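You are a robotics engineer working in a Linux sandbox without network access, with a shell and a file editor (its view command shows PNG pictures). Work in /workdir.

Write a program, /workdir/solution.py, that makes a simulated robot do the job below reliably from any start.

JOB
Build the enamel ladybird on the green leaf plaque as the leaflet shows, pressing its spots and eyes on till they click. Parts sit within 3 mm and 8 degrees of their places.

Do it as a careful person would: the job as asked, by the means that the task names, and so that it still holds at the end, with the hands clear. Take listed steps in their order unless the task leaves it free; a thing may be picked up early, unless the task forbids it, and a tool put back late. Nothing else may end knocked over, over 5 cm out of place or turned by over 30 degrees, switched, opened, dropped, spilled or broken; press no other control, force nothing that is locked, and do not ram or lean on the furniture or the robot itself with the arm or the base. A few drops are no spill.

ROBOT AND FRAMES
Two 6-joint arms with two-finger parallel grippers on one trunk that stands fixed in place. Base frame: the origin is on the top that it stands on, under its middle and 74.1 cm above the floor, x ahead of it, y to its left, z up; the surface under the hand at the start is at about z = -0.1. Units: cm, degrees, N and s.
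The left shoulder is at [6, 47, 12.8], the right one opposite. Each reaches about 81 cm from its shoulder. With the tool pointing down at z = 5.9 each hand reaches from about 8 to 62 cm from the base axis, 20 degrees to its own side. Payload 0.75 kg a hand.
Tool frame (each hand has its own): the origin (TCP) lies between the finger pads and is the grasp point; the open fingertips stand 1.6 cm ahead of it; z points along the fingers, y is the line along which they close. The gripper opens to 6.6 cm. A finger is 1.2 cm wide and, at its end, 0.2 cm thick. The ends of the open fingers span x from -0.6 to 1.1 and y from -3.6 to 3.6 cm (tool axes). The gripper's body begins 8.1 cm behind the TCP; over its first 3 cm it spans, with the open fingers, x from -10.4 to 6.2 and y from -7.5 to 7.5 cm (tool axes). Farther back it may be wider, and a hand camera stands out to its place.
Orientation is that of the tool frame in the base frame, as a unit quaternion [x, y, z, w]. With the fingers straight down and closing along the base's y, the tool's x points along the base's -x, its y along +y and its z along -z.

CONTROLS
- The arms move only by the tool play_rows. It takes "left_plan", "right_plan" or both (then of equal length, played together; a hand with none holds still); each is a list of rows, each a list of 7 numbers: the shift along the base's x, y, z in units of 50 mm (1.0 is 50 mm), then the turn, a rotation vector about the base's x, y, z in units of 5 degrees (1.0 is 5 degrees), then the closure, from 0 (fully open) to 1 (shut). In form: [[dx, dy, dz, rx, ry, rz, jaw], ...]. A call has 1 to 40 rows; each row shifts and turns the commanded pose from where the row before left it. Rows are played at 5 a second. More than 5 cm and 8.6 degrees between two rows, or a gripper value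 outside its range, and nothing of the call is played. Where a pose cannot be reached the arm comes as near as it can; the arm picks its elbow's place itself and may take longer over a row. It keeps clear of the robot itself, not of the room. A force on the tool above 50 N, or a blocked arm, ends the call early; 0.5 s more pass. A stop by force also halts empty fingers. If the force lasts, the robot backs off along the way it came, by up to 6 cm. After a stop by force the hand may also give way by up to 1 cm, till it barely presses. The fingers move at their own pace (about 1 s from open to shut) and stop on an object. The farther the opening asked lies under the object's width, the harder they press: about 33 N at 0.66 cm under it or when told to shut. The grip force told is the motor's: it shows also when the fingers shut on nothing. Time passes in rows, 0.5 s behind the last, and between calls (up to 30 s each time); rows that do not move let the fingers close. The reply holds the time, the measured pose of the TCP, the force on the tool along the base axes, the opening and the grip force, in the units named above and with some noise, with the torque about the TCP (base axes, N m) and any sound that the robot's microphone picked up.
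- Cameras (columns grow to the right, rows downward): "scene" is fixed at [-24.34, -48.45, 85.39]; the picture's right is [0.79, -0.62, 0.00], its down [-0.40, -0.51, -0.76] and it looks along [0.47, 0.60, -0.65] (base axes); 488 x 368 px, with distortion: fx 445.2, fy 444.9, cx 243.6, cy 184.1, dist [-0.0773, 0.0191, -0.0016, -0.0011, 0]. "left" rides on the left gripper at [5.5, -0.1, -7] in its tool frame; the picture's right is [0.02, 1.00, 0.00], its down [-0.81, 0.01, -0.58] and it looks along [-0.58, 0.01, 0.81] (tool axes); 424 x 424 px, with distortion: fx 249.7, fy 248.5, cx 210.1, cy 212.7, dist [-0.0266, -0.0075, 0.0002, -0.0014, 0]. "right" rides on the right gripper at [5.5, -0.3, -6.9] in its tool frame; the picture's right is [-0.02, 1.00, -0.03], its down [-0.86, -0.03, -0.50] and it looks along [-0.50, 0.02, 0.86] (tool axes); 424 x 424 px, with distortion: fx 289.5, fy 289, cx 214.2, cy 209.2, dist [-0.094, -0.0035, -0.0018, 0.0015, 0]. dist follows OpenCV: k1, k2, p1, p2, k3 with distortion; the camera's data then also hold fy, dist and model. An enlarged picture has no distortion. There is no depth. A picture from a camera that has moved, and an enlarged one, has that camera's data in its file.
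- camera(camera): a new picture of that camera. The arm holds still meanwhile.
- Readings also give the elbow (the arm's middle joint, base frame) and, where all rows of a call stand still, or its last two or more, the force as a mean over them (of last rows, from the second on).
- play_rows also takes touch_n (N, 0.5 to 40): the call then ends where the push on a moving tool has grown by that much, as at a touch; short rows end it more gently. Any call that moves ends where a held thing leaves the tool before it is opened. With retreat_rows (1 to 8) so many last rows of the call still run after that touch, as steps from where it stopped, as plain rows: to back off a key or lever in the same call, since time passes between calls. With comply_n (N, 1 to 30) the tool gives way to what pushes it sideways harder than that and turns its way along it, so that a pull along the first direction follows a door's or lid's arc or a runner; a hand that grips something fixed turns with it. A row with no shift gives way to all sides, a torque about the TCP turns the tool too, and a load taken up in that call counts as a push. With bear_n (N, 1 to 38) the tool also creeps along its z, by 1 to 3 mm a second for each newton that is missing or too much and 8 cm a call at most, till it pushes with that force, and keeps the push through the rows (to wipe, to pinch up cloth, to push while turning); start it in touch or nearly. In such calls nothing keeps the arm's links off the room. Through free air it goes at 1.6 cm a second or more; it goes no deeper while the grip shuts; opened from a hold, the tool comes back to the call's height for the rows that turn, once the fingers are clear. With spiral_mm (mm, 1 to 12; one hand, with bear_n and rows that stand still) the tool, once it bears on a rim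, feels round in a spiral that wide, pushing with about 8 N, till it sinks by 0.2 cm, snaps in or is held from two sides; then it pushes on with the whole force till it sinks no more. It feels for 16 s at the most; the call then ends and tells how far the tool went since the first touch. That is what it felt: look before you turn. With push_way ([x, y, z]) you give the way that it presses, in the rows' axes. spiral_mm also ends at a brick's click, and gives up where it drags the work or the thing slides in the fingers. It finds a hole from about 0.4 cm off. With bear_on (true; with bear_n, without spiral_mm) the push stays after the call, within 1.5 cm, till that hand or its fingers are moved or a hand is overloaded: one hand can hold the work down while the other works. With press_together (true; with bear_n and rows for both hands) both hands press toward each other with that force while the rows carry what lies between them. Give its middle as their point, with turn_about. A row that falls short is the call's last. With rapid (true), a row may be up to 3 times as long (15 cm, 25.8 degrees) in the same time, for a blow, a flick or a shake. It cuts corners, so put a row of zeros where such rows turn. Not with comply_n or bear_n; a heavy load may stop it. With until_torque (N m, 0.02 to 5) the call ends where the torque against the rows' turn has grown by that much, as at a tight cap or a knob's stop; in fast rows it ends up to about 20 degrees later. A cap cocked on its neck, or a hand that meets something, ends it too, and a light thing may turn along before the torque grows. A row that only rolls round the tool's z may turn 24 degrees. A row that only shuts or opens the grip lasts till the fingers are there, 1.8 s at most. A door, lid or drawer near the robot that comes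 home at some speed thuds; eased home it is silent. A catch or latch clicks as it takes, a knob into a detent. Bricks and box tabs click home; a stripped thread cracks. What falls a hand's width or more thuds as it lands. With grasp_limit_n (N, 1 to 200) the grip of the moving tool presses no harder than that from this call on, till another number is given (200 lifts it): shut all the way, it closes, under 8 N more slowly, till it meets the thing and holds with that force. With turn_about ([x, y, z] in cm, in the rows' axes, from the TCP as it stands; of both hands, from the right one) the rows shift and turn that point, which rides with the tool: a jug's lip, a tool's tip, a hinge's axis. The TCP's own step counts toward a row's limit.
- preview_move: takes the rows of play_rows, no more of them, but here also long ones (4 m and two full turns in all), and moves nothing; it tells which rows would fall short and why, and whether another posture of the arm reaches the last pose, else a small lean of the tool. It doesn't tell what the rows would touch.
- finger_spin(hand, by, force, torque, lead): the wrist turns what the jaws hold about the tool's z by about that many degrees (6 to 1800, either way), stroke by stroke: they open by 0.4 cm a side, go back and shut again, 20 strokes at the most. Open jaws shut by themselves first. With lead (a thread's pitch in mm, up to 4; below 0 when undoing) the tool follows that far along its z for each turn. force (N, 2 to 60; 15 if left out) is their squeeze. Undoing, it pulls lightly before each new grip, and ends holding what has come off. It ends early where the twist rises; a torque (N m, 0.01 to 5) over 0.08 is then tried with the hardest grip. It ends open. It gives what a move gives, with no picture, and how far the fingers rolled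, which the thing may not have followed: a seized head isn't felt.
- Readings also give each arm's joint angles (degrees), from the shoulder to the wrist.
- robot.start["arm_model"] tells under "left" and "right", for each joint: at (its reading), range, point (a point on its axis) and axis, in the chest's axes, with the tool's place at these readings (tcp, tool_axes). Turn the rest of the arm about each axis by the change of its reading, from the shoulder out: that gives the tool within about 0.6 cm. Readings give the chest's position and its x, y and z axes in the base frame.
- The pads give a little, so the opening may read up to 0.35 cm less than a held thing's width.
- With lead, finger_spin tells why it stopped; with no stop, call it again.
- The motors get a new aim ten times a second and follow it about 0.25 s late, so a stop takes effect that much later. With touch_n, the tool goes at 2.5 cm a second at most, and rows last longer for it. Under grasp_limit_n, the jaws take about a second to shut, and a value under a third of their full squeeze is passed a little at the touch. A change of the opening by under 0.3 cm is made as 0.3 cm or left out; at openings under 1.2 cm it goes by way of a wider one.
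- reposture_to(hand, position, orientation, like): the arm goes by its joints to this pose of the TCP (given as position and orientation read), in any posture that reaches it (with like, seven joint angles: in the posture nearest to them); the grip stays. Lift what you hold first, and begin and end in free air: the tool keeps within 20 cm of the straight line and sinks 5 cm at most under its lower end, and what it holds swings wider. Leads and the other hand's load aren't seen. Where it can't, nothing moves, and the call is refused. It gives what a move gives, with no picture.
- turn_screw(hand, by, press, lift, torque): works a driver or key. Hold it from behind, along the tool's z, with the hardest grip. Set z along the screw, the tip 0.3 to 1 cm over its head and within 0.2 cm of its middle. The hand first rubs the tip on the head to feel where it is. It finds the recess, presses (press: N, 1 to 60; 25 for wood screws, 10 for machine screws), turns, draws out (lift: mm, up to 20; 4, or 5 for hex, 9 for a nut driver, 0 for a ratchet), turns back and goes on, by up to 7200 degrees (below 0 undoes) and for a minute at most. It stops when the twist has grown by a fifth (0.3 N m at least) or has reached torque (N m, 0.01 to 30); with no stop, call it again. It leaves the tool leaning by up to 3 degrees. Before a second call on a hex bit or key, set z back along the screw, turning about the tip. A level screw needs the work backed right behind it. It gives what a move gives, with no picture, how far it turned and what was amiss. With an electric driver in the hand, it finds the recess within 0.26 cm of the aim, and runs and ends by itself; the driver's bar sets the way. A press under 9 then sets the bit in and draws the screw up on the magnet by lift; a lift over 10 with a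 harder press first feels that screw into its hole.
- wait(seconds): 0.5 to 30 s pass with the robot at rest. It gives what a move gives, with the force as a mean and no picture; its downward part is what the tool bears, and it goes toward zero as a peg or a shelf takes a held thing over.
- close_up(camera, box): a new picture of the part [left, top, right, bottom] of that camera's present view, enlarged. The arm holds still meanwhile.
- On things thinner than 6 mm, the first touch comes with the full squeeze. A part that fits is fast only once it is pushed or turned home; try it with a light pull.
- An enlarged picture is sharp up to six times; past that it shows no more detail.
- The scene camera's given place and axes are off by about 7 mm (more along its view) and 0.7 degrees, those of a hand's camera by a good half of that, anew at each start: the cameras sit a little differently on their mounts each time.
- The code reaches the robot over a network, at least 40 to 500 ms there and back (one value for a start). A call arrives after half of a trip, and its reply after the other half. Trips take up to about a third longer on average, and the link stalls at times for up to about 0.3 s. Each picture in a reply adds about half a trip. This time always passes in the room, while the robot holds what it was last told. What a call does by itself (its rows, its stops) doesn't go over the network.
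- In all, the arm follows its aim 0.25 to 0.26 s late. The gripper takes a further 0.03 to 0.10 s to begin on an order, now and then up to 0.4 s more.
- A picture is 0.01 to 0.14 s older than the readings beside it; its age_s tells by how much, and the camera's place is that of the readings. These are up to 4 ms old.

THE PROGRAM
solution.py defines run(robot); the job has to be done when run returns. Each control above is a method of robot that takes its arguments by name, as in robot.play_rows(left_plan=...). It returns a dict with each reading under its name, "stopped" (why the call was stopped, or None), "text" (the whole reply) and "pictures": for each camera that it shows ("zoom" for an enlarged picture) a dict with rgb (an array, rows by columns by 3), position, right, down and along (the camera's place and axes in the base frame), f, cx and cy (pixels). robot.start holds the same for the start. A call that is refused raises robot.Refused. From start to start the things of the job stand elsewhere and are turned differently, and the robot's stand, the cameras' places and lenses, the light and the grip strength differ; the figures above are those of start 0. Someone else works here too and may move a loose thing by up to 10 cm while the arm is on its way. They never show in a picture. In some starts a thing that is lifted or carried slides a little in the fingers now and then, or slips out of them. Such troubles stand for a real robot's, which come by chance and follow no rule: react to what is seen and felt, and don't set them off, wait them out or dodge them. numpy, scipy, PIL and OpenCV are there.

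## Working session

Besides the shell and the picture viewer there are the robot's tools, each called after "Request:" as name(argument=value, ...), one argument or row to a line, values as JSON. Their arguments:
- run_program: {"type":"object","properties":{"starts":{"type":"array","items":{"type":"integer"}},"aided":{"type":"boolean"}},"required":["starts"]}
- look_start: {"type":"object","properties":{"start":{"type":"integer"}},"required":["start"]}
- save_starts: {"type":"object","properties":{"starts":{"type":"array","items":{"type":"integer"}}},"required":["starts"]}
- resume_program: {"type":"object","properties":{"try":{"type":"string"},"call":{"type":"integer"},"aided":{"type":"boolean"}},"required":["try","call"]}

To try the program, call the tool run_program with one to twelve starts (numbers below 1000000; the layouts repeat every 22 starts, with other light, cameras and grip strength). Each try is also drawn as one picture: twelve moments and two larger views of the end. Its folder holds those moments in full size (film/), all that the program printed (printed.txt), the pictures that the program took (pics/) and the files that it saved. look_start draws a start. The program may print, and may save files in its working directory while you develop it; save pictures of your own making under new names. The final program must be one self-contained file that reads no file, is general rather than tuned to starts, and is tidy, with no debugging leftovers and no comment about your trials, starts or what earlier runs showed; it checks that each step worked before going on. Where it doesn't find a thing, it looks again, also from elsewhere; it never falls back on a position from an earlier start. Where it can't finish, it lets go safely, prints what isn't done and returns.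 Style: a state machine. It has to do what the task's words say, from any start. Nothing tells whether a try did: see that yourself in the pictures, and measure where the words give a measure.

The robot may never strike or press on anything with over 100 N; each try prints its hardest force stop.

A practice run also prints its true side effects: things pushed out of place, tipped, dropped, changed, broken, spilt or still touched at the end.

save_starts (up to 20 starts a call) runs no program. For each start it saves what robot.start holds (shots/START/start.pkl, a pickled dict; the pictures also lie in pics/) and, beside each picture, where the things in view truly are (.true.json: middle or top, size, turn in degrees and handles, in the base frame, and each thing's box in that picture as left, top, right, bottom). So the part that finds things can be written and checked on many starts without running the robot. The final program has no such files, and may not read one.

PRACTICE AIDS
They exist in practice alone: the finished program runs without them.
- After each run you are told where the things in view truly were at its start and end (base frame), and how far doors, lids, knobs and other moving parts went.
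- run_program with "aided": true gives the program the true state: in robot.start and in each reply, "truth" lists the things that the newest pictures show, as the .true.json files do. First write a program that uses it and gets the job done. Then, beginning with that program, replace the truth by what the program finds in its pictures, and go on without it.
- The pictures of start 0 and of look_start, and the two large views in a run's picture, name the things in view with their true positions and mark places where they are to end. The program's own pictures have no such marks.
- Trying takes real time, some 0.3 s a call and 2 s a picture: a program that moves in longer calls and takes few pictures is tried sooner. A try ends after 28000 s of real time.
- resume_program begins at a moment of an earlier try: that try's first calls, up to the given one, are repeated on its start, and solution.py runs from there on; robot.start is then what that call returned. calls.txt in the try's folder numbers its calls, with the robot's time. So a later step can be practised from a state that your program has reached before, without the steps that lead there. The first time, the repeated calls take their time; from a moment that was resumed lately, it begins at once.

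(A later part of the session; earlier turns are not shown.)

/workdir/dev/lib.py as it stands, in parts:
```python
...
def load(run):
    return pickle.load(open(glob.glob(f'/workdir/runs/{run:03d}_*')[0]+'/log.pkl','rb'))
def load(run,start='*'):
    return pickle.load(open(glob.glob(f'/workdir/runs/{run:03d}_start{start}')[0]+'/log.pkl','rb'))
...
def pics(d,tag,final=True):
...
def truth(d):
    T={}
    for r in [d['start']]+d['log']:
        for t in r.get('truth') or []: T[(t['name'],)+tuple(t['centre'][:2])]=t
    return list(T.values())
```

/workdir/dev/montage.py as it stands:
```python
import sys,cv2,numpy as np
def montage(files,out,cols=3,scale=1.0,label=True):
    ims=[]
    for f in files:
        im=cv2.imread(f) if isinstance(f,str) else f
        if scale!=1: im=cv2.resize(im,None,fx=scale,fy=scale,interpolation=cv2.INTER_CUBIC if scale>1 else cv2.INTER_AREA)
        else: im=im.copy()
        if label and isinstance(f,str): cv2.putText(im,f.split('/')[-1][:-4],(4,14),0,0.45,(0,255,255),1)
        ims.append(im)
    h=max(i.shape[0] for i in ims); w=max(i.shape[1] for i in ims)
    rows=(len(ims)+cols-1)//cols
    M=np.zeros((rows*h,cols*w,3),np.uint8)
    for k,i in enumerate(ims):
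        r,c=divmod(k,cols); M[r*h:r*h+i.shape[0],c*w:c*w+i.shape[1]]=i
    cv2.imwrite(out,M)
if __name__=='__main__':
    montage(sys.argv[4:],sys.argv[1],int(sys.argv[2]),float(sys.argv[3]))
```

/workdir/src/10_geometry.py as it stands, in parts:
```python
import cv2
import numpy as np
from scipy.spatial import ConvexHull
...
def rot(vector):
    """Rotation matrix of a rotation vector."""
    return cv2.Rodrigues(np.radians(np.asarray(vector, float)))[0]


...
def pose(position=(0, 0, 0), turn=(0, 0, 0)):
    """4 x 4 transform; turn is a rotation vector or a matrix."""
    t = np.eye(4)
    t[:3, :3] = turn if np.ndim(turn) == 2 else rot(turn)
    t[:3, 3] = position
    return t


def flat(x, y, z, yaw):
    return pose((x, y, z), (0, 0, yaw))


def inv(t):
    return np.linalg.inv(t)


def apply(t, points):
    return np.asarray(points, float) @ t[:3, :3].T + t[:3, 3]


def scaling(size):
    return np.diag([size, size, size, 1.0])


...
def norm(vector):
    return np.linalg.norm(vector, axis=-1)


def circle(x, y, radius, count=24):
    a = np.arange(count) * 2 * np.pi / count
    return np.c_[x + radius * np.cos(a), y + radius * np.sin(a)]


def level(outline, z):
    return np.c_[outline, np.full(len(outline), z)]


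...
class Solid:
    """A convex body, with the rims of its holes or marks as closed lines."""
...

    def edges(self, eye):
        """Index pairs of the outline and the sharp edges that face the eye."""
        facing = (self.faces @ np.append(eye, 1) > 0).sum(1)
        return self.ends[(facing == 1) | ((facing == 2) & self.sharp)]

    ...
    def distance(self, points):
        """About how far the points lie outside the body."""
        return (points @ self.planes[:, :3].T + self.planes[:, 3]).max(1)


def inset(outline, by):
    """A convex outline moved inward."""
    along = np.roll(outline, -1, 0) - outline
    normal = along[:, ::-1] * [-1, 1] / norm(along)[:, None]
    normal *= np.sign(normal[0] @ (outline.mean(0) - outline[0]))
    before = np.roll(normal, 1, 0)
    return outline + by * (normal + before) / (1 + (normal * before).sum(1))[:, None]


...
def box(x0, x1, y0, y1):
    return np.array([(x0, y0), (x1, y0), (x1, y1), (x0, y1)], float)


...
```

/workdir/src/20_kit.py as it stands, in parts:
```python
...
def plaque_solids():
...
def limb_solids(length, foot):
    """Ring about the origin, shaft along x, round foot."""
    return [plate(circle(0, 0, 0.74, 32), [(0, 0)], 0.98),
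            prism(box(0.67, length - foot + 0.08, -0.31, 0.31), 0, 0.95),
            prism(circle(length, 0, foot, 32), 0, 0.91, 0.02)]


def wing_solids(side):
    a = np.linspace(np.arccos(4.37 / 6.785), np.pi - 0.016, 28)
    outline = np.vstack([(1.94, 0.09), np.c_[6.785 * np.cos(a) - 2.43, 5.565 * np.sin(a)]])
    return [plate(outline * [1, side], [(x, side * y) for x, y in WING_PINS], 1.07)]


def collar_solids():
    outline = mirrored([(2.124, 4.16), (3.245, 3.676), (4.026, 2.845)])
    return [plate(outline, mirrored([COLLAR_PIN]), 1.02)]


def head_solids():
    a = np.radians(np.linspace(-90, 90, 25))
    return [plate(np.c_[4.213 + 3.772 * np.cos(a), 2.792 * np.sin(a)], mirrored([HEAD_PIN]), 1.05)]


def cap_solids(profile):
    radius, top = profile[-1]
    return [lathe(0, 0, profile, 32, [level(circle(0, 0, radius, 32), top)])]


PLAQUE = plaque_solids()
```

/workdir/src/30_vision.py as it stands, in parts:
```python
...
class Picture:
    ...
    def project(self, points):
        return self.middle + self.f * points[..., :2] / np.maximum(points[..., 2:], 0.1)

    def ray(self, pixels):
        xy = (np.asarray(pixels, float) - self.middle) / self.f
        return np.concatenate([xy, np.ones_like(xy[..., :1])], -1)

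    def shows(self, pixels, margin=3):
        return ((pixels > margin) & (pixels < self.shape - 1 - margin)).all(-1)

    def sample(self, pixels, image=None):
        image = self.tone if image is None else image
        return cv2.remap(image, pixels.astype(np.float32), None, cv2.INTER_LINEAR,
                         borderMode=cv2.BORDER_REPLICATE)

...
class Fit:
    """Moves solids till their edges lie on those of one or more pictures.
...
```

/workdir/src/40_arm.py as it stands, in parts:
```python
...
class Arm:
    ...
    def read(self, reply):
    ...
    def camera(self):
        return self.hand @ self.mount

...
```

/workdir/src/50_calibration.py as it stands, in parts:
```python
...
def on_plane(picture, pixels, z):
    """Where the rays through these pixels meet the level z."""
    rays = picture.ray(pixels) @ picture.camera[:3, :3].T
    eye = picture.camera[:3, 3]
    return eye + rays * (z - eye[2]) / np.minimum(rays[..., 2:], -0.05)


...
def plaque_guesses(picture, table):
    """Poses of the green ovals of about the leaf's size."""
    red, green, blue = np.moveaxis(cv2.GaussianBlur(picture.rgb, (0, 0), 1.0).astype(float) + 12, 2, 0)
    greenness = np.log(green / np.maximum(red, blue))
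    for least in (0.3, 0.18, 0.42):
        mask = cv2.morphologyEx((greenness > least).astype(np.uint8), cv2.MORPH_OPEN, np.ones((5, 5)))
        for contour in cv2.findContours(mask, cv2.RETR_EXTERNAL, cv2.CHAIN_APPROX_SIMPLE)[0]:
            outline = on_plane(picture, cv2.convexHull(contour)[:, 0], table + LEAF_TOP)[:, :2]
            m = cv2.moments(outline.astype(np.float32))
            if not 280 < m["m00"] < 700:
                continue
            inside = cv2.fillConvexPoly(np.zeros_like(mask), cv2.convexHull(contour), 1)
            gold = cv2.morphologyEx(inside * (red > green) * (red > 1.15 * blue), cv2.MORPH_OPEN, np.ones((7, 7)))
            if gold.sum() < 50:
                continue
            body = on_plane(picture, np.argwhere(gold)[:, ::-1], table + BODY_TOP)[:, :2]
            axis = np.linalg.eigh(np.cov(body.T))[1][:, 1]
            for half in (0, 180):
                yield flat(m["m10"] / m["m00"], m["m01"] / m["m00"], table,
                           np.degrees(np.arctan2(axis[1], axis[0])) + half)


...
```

View /workdir/view/m.png

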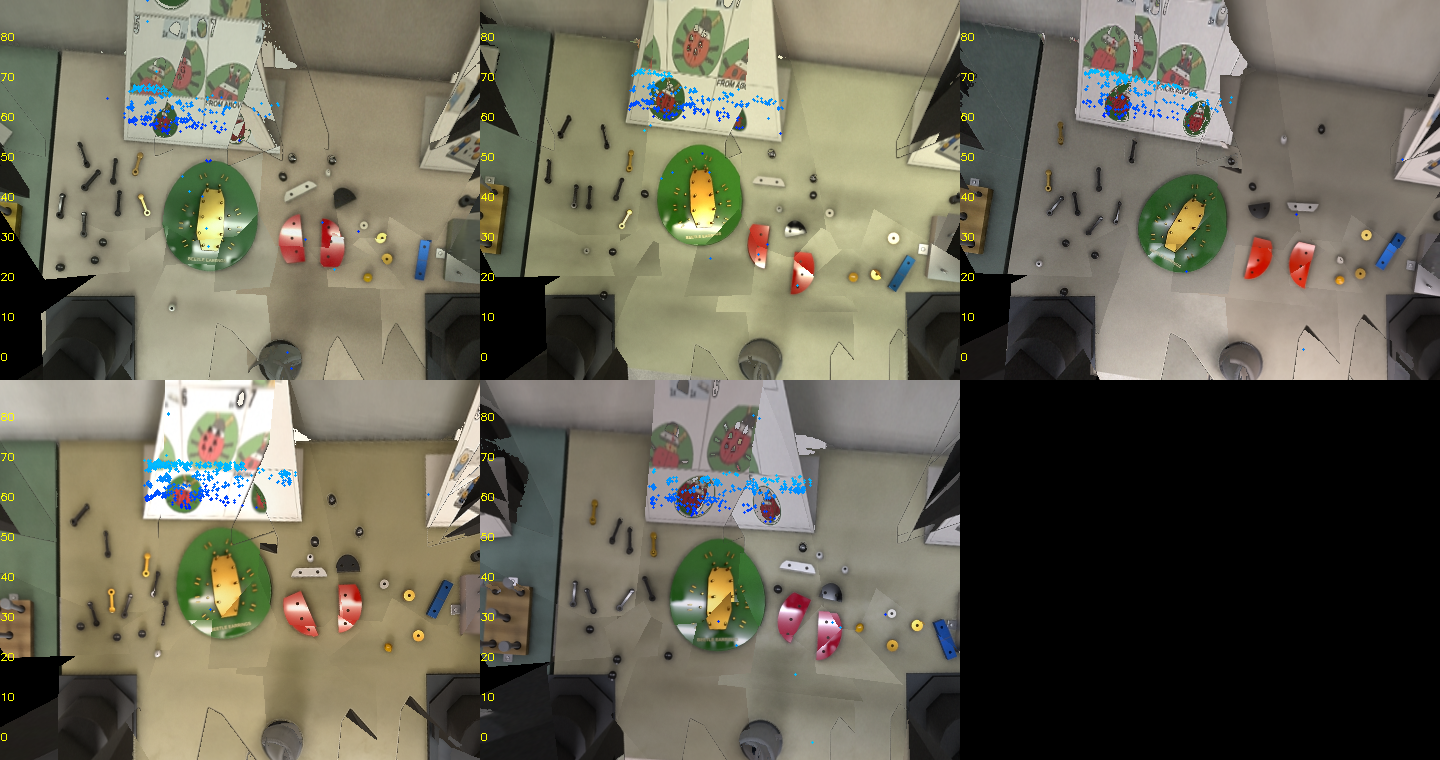

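```bash
cd /workdir && python3 - <<'E'
s=open('/workdir/src/20_kit.py').read()
a=s.index('PLAQUE = plaque_solids()')
s=s[:a]+'''class Kind:
    """A kind of part. grip is where the fingers close on it (x, y, yaw), width what they span."""

    def __init__(self, name, colour, solids, grip, width):
        self.name, self.colour, self.solids, self.width = name, colour, solids, width
        self.grip = flat(grip[0], grip[1], 0, grip[2])
        self.points = np.vstack([solid.points for solid in solids])
        self.height = self.points[:, 2].max()
        self.round = name in ("spot", "eye")
        self.rim, self.normals = footprint(solids)
        self.middle = np.append((self.rim.max(0) + self.rim.min(0)) / 2, self.height / 2)


PLAQUE = plaque_solids()
LEG = Kind("leg", "black", limb_solids(4.9, 0.53), (1.8, 0, 0), 0.62)
FEELER = Kind("feeler", "gold", limb_solids(4.2, 0.695), (1.8, 0, 0), 0.62)
LEFT_WING = Kind("left wing case", "red", wing_solids(1), (-2.43, 2.83, 0), 5.48)
RIGHT_WING = Kind("right wing case", "red", wing_solids(-1), (-2.43, -2.83, 0), 5.48)
COLLAR = Kind("collar", "white", collar_solids(), (3.075, 0, 90), 1.9)
HEAD = Kind("head", "black", head_solids(), (6.1, 0, 90), 3.77)
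SPOT = Kind("spot", "black", cap_solids([(1.0, 0), (1.0, 0.78), (0.87, 1.26)]), (0, 0, 0), 2.0)
EYE = Kind("eye", "white", cap_solids([(0.85, 0), (0.85, 0.78), (0.7, 1.26)]), (0, 0, 0), 1.7)
KINDS = [LEFT_WING, RIGHT_WING, COLLAR, HEAD, LEG, FEELER, SPOT, EYE]
'''
open('/workdir/src/20_kit.py','w').write(s)
s=open('/workdir/src/10_geometry.py').read()
s+='''

def footprint(solids, spacing=0.3):
    """Points along the outline of the solids as seen from above, and their outward normals."""
    hulls = [ConvexHull(solid.points[:, :2]) for solid in solids]
    points, normals = [], []
    for hull in hulls:
        corners = hull.points[np.append(hull.vertices, hull.vertices[0])]
        way = np.append(0, np.cumsum(norm(np.diff(corners, axis=0))))
        for mark in np.linspace(0, way[-1], int(way[-1] / spacing), endpoint=False):
            point = np.array([np.interp(mark, way, corners[:, 0]), np.interp(mark, way, corners[:, 1]), 1])
            if all((other.equations @ point).max() > -0.01 for other in hulls):
                points.append(point[:2])
                normals.append(hull.equations[np.argmax(hull.equations @ point), :2])
    return np.array(points), np.array(normals)
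'''
open('/workdir/src/10_geometry.py','w').write(s)
s=open('/workdir/src/50_calibration.py').read()
s=s.replace('''    red, green, blue = np.moveaxis(cv2.GaussianBlur(picture.rgb, (0, 0), 1.0).astype(float) + 12, 2, 0)
    greenness = np.log(green / np.maximum(red, blue))
    for least in (0.3, 0.18, 0.42):''','''    colour = cv2.GaussianBlur(picture.rgb, (0, 0), 1.0) + 12.0
    red, green, blue = np.moveaxis(colour / np.median(colour / colour[..., 1:2], (0, 1)), 2, 0)
    greenness = np.log(green / red) * (green > blue)
    for least in (0.3, 0.15, 0.45):''').replace("inside * (red > green) * (red > 1.15 * blue)","inside * (greenness < 0.05) * (red > 1.15 * blue)")
open('/workdir/src/50_calibration.py','w').write(s)
E
cat > src/60_finding.py <<'E'


# ---------------------------------------------------------------- finding parts

CELLS = 5       # per cm, in a picture's plan view
WAYS = 24       # directions of an edge's normal


class PlanView:
    """A picture's edges as seen from above, sorted by their direction."""

    def __init__(self, picture, z, middle, half):
        self.z, self.corner = z, np.asarray(middle)[:2] - half
        count = int(2 * half * CELLS)
        self.xy = np.dstack(np.mgrid[:count, :count]) / CELLS + self.corner
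        toward = picture.camera[:2, 3] - self.xy
        (low, _), (high, self.shown) = (self._edges(picture, height) for height in (z, z + 1))
        self.shown &= norm(toward) < 1.35 * (picture.camera[2, 3] - z)
        self.answers = []
        for k, normal in enumerate(circle(0, 0, 1, WAYS)):
            k %= WAYS // 2
            answer = np.maximum(high[k], low[k] * (toward @ normal > 0))
            self.answers.append(np.pad(cv2.blur(cv2.dilate(answer, np.ones((2, 2))), (2, 2), anchor=(0, 0)), 8 * CELLS))

    def _edges(self, picture, z):
        pixels = picture.project(apply(inv(picture.camera), np.dstack([self.xy, np.full(self.xy.shape[:2], z)])))
        shown = picture.shows(pixels)
        fine = picture.f / (picture.camera[2, 3] - z) / CELLS
        tone = picture.sample(pixels.clip(-9, 999), cv2.GaussianBlur(picture.tone, (0, 0), 0.3 * fine))
        gx, gy = cv2.Sobel(tone, -1, 0, 1) / 4, cv2.Sobel(tone, -1, 1, 0) / 4
        xx, yy, xy = (gx * gx).sum(2), (gy * gy).sum(2), (gx * gy).sum(2)
        whole = xx + yy + 1e-3
        strength = whole / (whole + 400) * shown
        return [((c * c * xx + s * s * yy + 2 * c * s * xy) / whole) ** 4 * strength
                for c, s in circle(0, 0, 1, WAYS)[:WAYS // 2].astype(np.float32)], shown

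    def matches(self, kind, size, least=0.3):
        """Poses where the kind's outline lies on edges, the best first."""
        yaws = [0] if kind.round else np.arange(0, 360, 7.5)
        every = 1 + len(kind.rim) // 60
        best, best_yaw = np.zeros((2, *self.shown.shape), np.float32)
        count = len(best)
        for yaw in yaws:
            turn = rot((0, 0, yaw))[:2, :2]
            cells = np.round((kind.rim[::every] - kind.middle[:2]) @ turn.T * size * CELLS).astype(int) + 8 * CELLS
            ways = np.round(np.arctan2(*(kind.normals[::every] @ turn.T).T[::-1]) / 2 / np.pi * WAYS).astype(int)
            score = sum(self.answers[k][i:i + count, j:j + count] for k, (i, j) in zip(ways, cells)) / len(cells)
            best_yaw[score > best] = yaw
            best = np.maximum(best, score)
        peaks = np.argwhere((best >= cv2.dilate(best, np.ones((7, 7)))) & (best > least) & self.shown)
        return [(best[i, j], flat(*self.xy[i, j], self.z, best_yaw[i, j]) @ pose(-size * kind.middle * [1, 1, 0]))
                for i, j in sorted(peaks, key=lambda peak: -best[tuple(peak)])]


def fit_lying(kind, size, pictures, guess, slack=0.0, blur=0.25):
    """Fits a part that lies flat; the fit's pose is in the base frame."""
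    middle = pose(kind.middle * size)

    def where(x):
        return guess @ middle @ flat(*x) @ inv(middle)

    fit = Fit(kind.solids, pictures, lambda x: [inv(p.camera) @ where(x) @ scaling(size) for p in pictures],
              (1, 1, 0.03, 0.01 if kind.round else 10), [[p.fingers] for p in pictures], slack, blur)
    fit.pose = where(fit.x)
    return fit


def shades(kind, picture, placed):
    """The part's pixels, as multiples of the colour around it."""
    mask = np.zeros(picture.rgb.shape[:2], np.uint8)
    for solid in kind.solids:
        pixels = picture.project(apply(placed, solid.points)).clip(-2000, 2000)
        cv2.fillConvexPoly(mask, cv2.convexHull(np.round(pixels * 8).astype(np.int32)), 1, shift=3)
    away = cv2.distanceTransform(1 - mask, cv2.DIST_L2, 3) * placed[2, 3] / picture.f
    around = picture.rgb[(away > 0.3) & (away < 1.2)]
    inside = picture.rgb[cv2.erode(mask, np.ones((3, 3))) > 0]
    if min(len(around), len(inside)) < 5:
        return np.ones((1, 3))
    return (inside + 10.0) / (np.percentile(around, 65, axis=0) + 10)
E
cat > dev/t2.py <<'E'
from lib import *
R=[]
for run,st in ((10,1),(11,0),(11,3),(11,11),(11,15)):
    d=load(run,st); P=pics(d,'survey'); z,s=d['log'][-1]['x'][24:26]; TR=truth(d)
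    for pi,p in enumerate(P):
        t=time.time(); mid=on_plane(p,p.middle+[0,-20],z); V=PlanView(p,z,mid,26); t1=time.time()-t; t2=0
        for K in KINDS:
            t=time.time(); M=V.matches(K,s); t2+=time.time()-t
            for sc,T in M[:14 if K.round or K is LEG else 6]:
                f=fit_lying(K,s,[p],T); c=apply(f.pose,K.middle*s)
                sh=shades(K,p,inv(p.camera)@f.pose@scaling(s)); lg=np.log(sh)
                dist=min([norm(c[:2]-t['centre'][:2]) for t in TR if K.name in t['name']]+[9])
                R.append(dict(st=st,pi=pi,kind=K.name,sc=sc,sup=f.support,n=f.count,c=c,dist=dist,b=np.percentile(sh.mean(1),[20,50,80]),yel=np.median(lg[:,:2].mean(1)-lg[:,2]),red=np.median(lg[:,0]-lg[:,1]),pose=f.pose))
    print(st,t1,t2)
pickle.dump(R,open('dev/t2.pkl','wb'))
E
time python3 dev/t2.py; cat > dev/t3.py <<'E'
from lib import *
R=pickle.load(open('dev/t2.pkl','rb'))
for K in KINDS:
    A=[r for r in R if r['kind']==K.name]
    for nm,B in(('true',[r for r in A if r['dist']<.7]),('else',[r for r in A if r['dist']>=.7])):
        if B: print(K.name,nm,len(B),*[f"{k} {np.percentile([r[k] for r in B],[3,20,50,80,97]).round(2)}" for k in('sc','sup','yel','red')],np.percentile([r['b'][0] for r in B],[3,50,97]).round(2),np.percentile([r['b'][2] for r in B],[3,50,97]).round(2))
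E
python3 dev/t3.py
```

```text
1 0.025545835494995117 0.2345733642578125
0 0.024736881256103516 0.2411050796508789
3 0.024879932403564453 0.24237394332885742
11 0.022390127182006836 0.20746421813964844
15 0.022527694702148438 0.2135915756225586
left wing case true 33 sc [0.51 0.64 0.84 0.89 0.92] sup [0.89 0.95 0.99 1.   1.  ] yel [0.02 0.09 0.48 0.65 1.48] red [0.5  0.9  1.11 1.23 1.52] [0.3  0.66 0.79] [0.53 0.83 1.67]
left wing case else 357 sc [0.48 0.5  0.54 0.61 0.68] sup [0.   0.29 0.49 0.61 0.7 ] yel [-0.22 -0.07  0.01  0.33  0.66] red [-0.4  -0.07 -0.01  0.23  1.15] [0.23 0.57 1.43] [0.3  0.82 1.86]
right wing case true 29 sc [0.51 0.67 0.83 0.88 0.92] sup [0.89 0.96 0.99 1.   1.  ] yel [-0.01  0.11  0.46  0.84  1.25] red [0.42 0.73 1.11 1.29 1.47] [0.27 0.63 0.91] [0.55 0.8  1.67]
right wing case else 361 sc [0.48 0.51 0.55 0.62 0.7 ] sup [0.   0.29 0.5  0.62 0.72] yel [-0.2  -0.06  0.01  0.34  0.6 ] red [-0.35 -0.08 -0.    0.36  1.16] [0.24 0.58 1.36] [0.3  0.82 1.82]
collar true 17 sc [0.78 0.83 0.88 0.91 0.94] sup [0.72 0.74 0.86 0.98 1.  ] yel [-0.25 -0.16 -0.1  -0.09 -0.08] red [-0.05 -0.03 -0.02 -0.01  0.02] [0.83 1.15 1.43] [1.21 1.45 1.61]
collar else 373 sc [0.56 0.61 0.65 0.68 0.75] sup [0.   0.   0.51 0.63 0.74] yel [-0.49 -0.11 -0.    0.16  0.4 ] red [-0.66 -0.31 -0.01  0.03  0.53] [0.24 0.54 1.55] [0.27 0.76 2.08]
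head true 24 sc [0.67 0.8  0.9  0.92 0.94] sup [0.76 0.85 0.92 0.96 0.99] yel [-0.27 -0.2  -0.12 -0.08 -0.05] red [-0.05 -0.04 -0.02  0.    0.01] [0.27 0.35 0.51] [0.32 0.44 1.32]
head else 366 sc [0.5  0.54 0.58 0.63 0.67] sup [0.   0.36 0.52 0.61 0.68] yel [-0.37 -0.12  0.01  0.32  1.  ] red [-0.53 -0.07  0.    0.57  1.37] [0.25 0.59 1.38] [0.31 0.86 1.83]
leg true 92 sc [0.6  0.76 0.81 0.85 0.87] sup [0.69 0.76 0.84 0.9  0.94] yel [-0.21 -0.16 -0.1  -0.05 -0.  ] red [-0.03 -0.02  0.    0.02  0.04] [0.21 0.33 0.5 ] [0.31 0.43 1.21]
leg else 818 sc [0.54 0.57 0.6  0.64 0.72] sup [0.   0.   0.49 0.61 0.83] yel [-0.29 -0.1  -0.02  0.04  0.63] red [-0.56 -0.09 -0.    0.06  0.49] [0.2  0.42 1.37] [0.3  0.96 2.19]
feeler true 23 sc [0.68 0.72 0.79 0.82 0.86] sup [0.69 0.76 0.83 0.9  0.94] yel [0.18 0.54 0.65 0.7  0.81] red [0.   0.14 0.17 0.19 0.2 ] [0.41 0.62 1.08] [0.68 1.11 1.66]
feeler else 367 sc [0.52 0.54 0.58 0.72 0.79] sup [0.   0.44 0.54 0.72 0.84] yel [-0.3  -0.14 -0.06  0.01  0.33] red [-0.53 -0.04 -0.    0.05  0.51] [0.22 0.43 1.27] [0.36 0.88 2.23]
spot true 38 sc [0.74 0.88 0.91 0.93 0.95] sup [0.74 0.83 0.86 0.93 1.  ] yel [-0.22 -0.14 -0.06 -0.    0.02] red [-0.03 -0.01  0.    0.02  0.02] [0.22 0.29 0.44] [0.38 0.5  0.74]
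spot else 872 sc [0.4  0.47 0.57 0.69 0.93] sup [0.32 0.45 0.57 0.71 0.93] yel [-0.46 -0.14 -0.03  0.17  0.96] red [-0.52 -0.04  0.    0.12  1.04] [0.24 0.59 1.3 ] [0.4  0.95 1.73]
eye else 910 sc [0.41 0.5  0.62 0.75 0.93] sup [0.33 0.47 0.59 0.76 0.91] yel [-0.34 -0.14 -0.03  0.17  0.95] red [-0.39 -0.03  0.    0.12  0.74] [0.23 0.55 1.32] [0.39 0.95 1.74]
real	0m45.861s
user	0m45.881s
sys	0m0.120s
```

```bash
cd /workdir && cat > dev/t3.py <<'E'
from lib import *
R=pickle.load(open('dev/t2.pkl','rb')); KN={K.name:K for K in KINDS}
def col(r):
    c=KN[r['kind']].colour
    return dict(red=r['red']>.35,gold=r['yel']>.15 and -.05<r['red']<.4,black=r['yel']<.12 and abs(r['red'])<.12 and r['b'][0]<.7,white=r['yel']<.1 and abs(r['red'])<.12 and r['b'][2]>.95)[c]
ims=[]
for run,st in ((10,1),(11,0),(11,3),(11,11),(11,15)):
    d=load(run,st); P=pics(d,'survey'); z,s=d['log'][-1]['x'][24:26]
    A=sorted([r for r in R if r['st']==st and col(r) and r['sc']+r['sup']>1.45],key=lambda r:(KN[r['kind']].round,-r['sc']-r['sup'])); keep=[]
    for r in A:
        K=KN[r['kind']]; r['pts']=apply(r['pose']@scaling(s),level(K.rim-K.normals*.25,.5)); r['votes']=1
        for o in keep:
            q=apply(inv(o['pose']@scaling(s)),r['pts'])
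            if min(S.distance(q).min() for S in KN[o['kind']].solids)<0:
                o['votes']+=o['kind']==r['kind']; break
        else: keep.append(r)
    print(st,{K.name:[f"{r['sc']+r['sup']:.2f}x{r['votes']}" for r in keep if r['kind']==K.name] for K in KINDS})
    for r in keep:
        if r['kind']=='eye' or r['sc']+r['sup']<1.6:
            p=P[r['pi']]; u=p.project(apply(inv(p.camera),r['c'])); im=cv2.resize(cv2.getRectSubPix(p.rgb[:,:,::-1].copy(),(40,40),tuple(u)),None,fx=3.5,fy=3.5,interpolation=2)
            cv2.putText(im,f"{st} {r['kind']} {r['sc']+r['sup']:.2f}",(2,12),0,.4,(0,255,255),1); ims.append(im)
montage(ims,'view/m.png',10)
E
python3 dev/t3.py
```

```text
1 {'left wing case': ['1.93x7'], 'right wing case': ['1.85x6'], 'collar': ['1.70x3', '1.57x1'], 'head': ['1.86x4'], 'leg': ['1.79x2', '1.78x4', '1.77x2', '1.74x2', '1.72x4', '1.70x2', '1.48x2'], 'feeler': ['1.69x3', '1.66x2'], 'spot': ['1.94x1', '1.89x2', '1.89x4', '1.87x4', '1.84x5', '1.63x1', '1.49x1'], 'eye': ['1.78x5', '1.72x2', '1.63x3']}
0 {'left wing case': ['1.89x8'], 'right wing case': ['1.88x6'], 'collar': ['1.70x3', '1.47x1'], 'head': ['1.90x7'], 'leg': ['1.77x4', '1.76x3', '1.76x4', '1.73x4', '1.62x2', '1.59x2', '1.56x1', '1.54x2'], 'feeler': ['1.73x4', '1.63x2'], 'spot': ['1.94x3', '1.91x4', '1.87x5', '1.82x4', '1.59x1'], 'eye': ['1.70x5', '1.52x1']}
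3 {'left wing case': ['1.88x5'], 'right wing case': ['1.92x6'], 'collar': ['1.92x4', '1.53x1'], 'head': ['1.81x4'], 'leg': ['1.77x4', '1.75x3', '1.74x4', '1.73x4', '1.69x3', '1.65x3', '1.58x1', '1.46x1'], 'feeler': ['1.74x2', '1.64x2'], 'spot': ['1.93x2', '1.92x3', '1.86x4', '1.86x4', '1.84x4', '1.74x1'], 'eye': ['1.79x1', '1.60x3', '1.56x1']}
11 {'left wing case': ['1.85x6'], 'right wing case': ['1.81x5'], 'collar': ['1.91x3', '1.51x1'], 'head': ['1.89x4'], 'leg': ['1.73x2', '1.71x4', '1.68x4', '1.67x3', '1.65x2', '1.50x2'], 'feeler': ['1.64x2', '1.63x3'], 'spot': ['1.91x4', '1.88x3', '1.87x4', '1.86x3', '1.85x4', '1.79x2'], 'eye': ['1.74x4', '1.70x3', '1.69x3', '1.49x1']}
15 {'left wing case': ['1.85x7'], 'right wing case': ['1.82x5'], 'collar': ['1.89x4', '1.58x1'], 'head': ['1.87x5'], 'leg': ['1.72x4', '1.72x4', '1.72x4', '1.66x5', '1.65x4', '1.64x4', '1.45x1'], 'feeler': ['1.54x1', '1.49x1'], 'spot': ['1.93x4', '1.91x6', '1.85x2', '1.84x3', '1.70x2', '1.52x1', '1.51x1'], 'eye': ['1.81x4', '1.59x3']}
```

View /workdir/view/m.png

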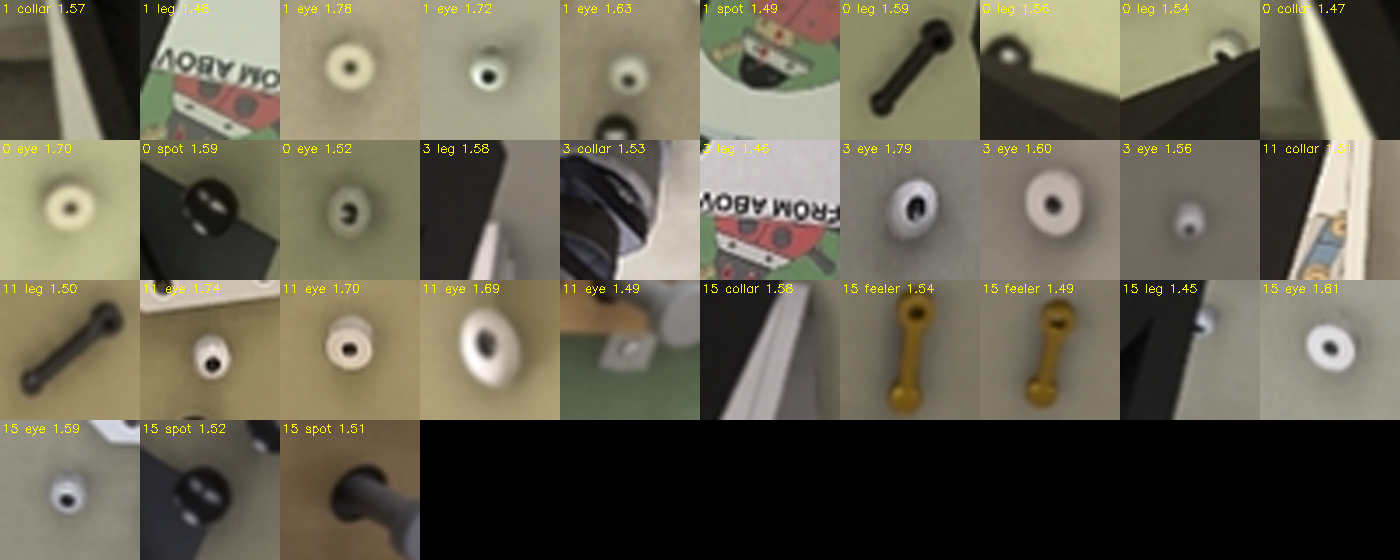

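```bash
cd /workdir
python3 - <<'E'
s=open('/workdir/src/10_geometry.py').read()
s=s.replace('''    def edges(self, eye):''','''    def at(self, t):
        """A copy that is moved, and perhaps scaled."""
        other, size = copy.copy(self), norm(t[:3, 0])
        other.points, other.centre, other.radius = apply(t, self.points), apply(t, self.centre), size * self.radius
        other.planes, other.faces = size * self.planes @ inv(t), size * self.faces @ inv(t)
        return other

    def edges(self, eye):''').replace("import cv2\n","import copy\nimport itertools\n\nimport cv2\n")
s=s.replace('''def inset(outline, by):''','''def clearance(solids, points, enough=5.0):
    """About how far the points stay from all the solids."""
    least = enough
    middle = points.mean(0)
    radius = norm(points - middle).max()
    for solid in solids:
        if norm(solid.centre - middle) - solid.radius - radius < least:
            least = min(least, solid.distance(points).min())
    return least


def inset(outline, by):''')
open('/workdir/src/10_geometry.py','w').write(s)
E
cat > dev/t4.py <<'E'
from lib import *
import itertools
def standing_points(pictures, z):
    """Printed marks well above the table, located from pairs of pictures."""
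    sift = cv2.SIFT_create(contrastThreshold=0.02)
    marks = []
    for picture in pictures:
        keys, codes = sift.detectAndCompute(cv2.cvtColor(picture.rgb, cv2.COLOR_RGB2GRAY), None)
        if len(keys):
            rays = picture.ray([key.pt for key in keys]) @ picture.camera[:3, :3].T
            marks.append((picture.camera[:3, 3], rays / norm(rays)[:, None], codes))
    points = [np.empty((0, 3))]
    for (eye, rays, codes), (other, other_rays, other_codes) in itertools.combinations(marks, 2):
        pairs = [m for m in cv2.BFMatcher(crossCheck=True).match(codes, other_codes) if m.distance < 220]
        a, b = rays[[m.queryIdx for m in pairs]], other_rays[[m.trainIdx for m in pairs]]
        across = np.cross(a, b)
        sine = norm(across) + 1e-9
        depth = (np.cross(other - eye, b) * across).sum(1) / sine ** 2
        good = (sine > 0.12) & (abs(across @ (other - eye)) < 0.2 * sine) & (depth > 14) & (depth < 70)
        points.append((eye + a * depth[:, None])[good])
    points = np.vstack(points)
    return points[points[:, 2] > z + 4]

def boards(points, z):
    """Leaning boards, such as the leaflet, that bear these marks: each as a solid with what is behind it."""
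    chance, found = np.random.default_rng(0), []
    while len(points) > 25:
        best = np.zeros(len(points), bool)
        for a, b, c in points[chance.integers(len(points), size=(600, 3))]:
            normal = np.cross(b - a, c - a)
            if norm(normal) > 10 and abs(normal[2]) < 0.7 * norm(normal):
                on = (abs((points - a) @ normal) < 0.5 * norm(normal)) & (norm(points - a) < 35)
                best = on if on.sum() > best.sum() else best
        if best.sum() < 25:
            break
        middle = points[best].mean(0)
        normal = np.linalg.svd(points[best] - middle, full_matrices=False)[2][2]
        normal *= np.sign(normal[:2] @ middle[:2])
        frame = flat(*middle, np.degrees(np.arctan2(normal[1], normal[0])))
        local = apply(inv(frame), points[abs((points - middle) @ normal) < 0.7])
        across = np.sort(local[:, 1])
        across = max(np.split(across, np.flatnonzero(np.diff(across) > 10) + 1), key=len)
        slope, low, high = -normal[2] / norm(normal[:2]), z - middle[2], np.percentile(local[:, 2], 98) + 4
        print(best.sum(),np.degrees(np.arctan(slope)),high-low,across[-1]-across[0])
        found.append(Solid(np.vstack([level(box(slope * h, max(slope * high, slope * low) + 2, across[0] - 3, across[-1] + 3), h)
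                                      for h in (low, high)])).at(frame))
        points = points[(found[-1].distance(points) > 3) & ~best]
    return found
ims=[]
for run,st in ((10,1),(11,0),(11,3),(11,11),(11,15)):
    d=load(run,st); P=pics(d,'survey|find'); z=d['log'][-1]['x'][24]
    k=4; Y,X=np.meshgrid(np.arange(70,-50,-1/k),np.arange(90,30,-1/k)); W=np.dstack([X,Y,0*X+z]); acc=np.zeros(X.shape+(3,)); best=np.zeros(X.shape)
    for p in P:
        c=apply(inv(p.camera),W); u=p.project(c); ok=p.shows(u)&(c[...,2]>1)
        im=p.sample(u,p.rgb); w=ok*(p.camera[2,3]/norm(c))*np.where((u[...,1]>160)&(im.max(2)<75),.1,1)
        acc[w>best]=im[w>best]; best=np.maximum(best,w)
    im=acc[:,:,::-1].astype(np.uint8).copy()
    t=time.time(); B=boards(standing_points(P,z),z); print(time.time()-t)
    for b in B: cv2.polylines(im,[np.c_[(70-b.points[:4,1])*k,(90-b.points[:4,0])*k].astype(np.int32)],True,(255,0,255))
    ims.append(im)
montage(ims,'view/m.png',3)
E
python3 dev/t4.py
```

```text
956 30.20372816950543 28.282801934205338 38.00158990475703
0.6400294303894043
854 30.309657382575203 28.37510910248602 38.21463966932167
0.5610742568969727
915 29.906349136603882 28.18735879441231 37.14284879817724
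0.48025035858154297
1443 30.116969889900304 28.792762399254485 37.88947893102441
0.605778694152832
1017 29.89699040374309 28.69939416484325 40.0257936691139
0.7145857810974121
```

View /workdir/view/m.png

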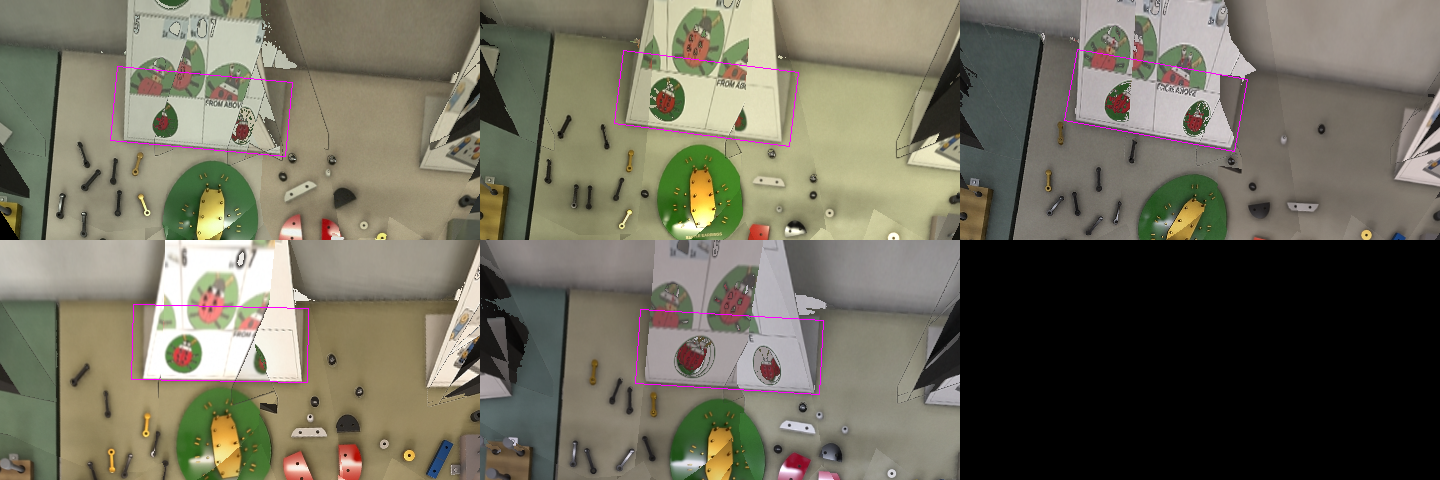

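```bash
cd /workdir && df -h . | tail -1; du -sh runs; ls runs/011_start3/pics | head -12; ls runs/011_start3/pics | wc -l; head -12 runs/011_start3/calls.txt
python3 - <<'E'
s=open('/workdir/dev/t4.py').read()
a=s.index('def standing_points'); b=s.index('ims=[]')
t=s[a:b].replace("        print(best.sum(),np.degrees(np.arctan(slope)),high-low,across[-1]-across[0])\n","").replace("\ndef boards","\n\ndef boards")
open('/workdir/src/65_boards.py','w').write('\n\n'+t)
E
```

```text
/dev/vda        252G  2.0G   80G   3% /
539M	runs
000_left.json
000_left.png
000_right.json
000_right.png
000_scene.json
000_scene.png
005_zoom.json
005_zoom.png
009_zoom.json
009_zoom.png
012_zoom.json
012_zoom.png
80
1 5.8 s play_rows
2 7.5 s play_rows
3 8.5 s play_rows
4 8.7 s close_up
5 10.2 s play_rows
6 11.2 s play_rows
7 11.4 s close_up
8 13.3 s play_rows
9 14.4 s play_rows
10 14.5 s close_up
11 16.3 s play_rows
12 17.3 s play_rows
```

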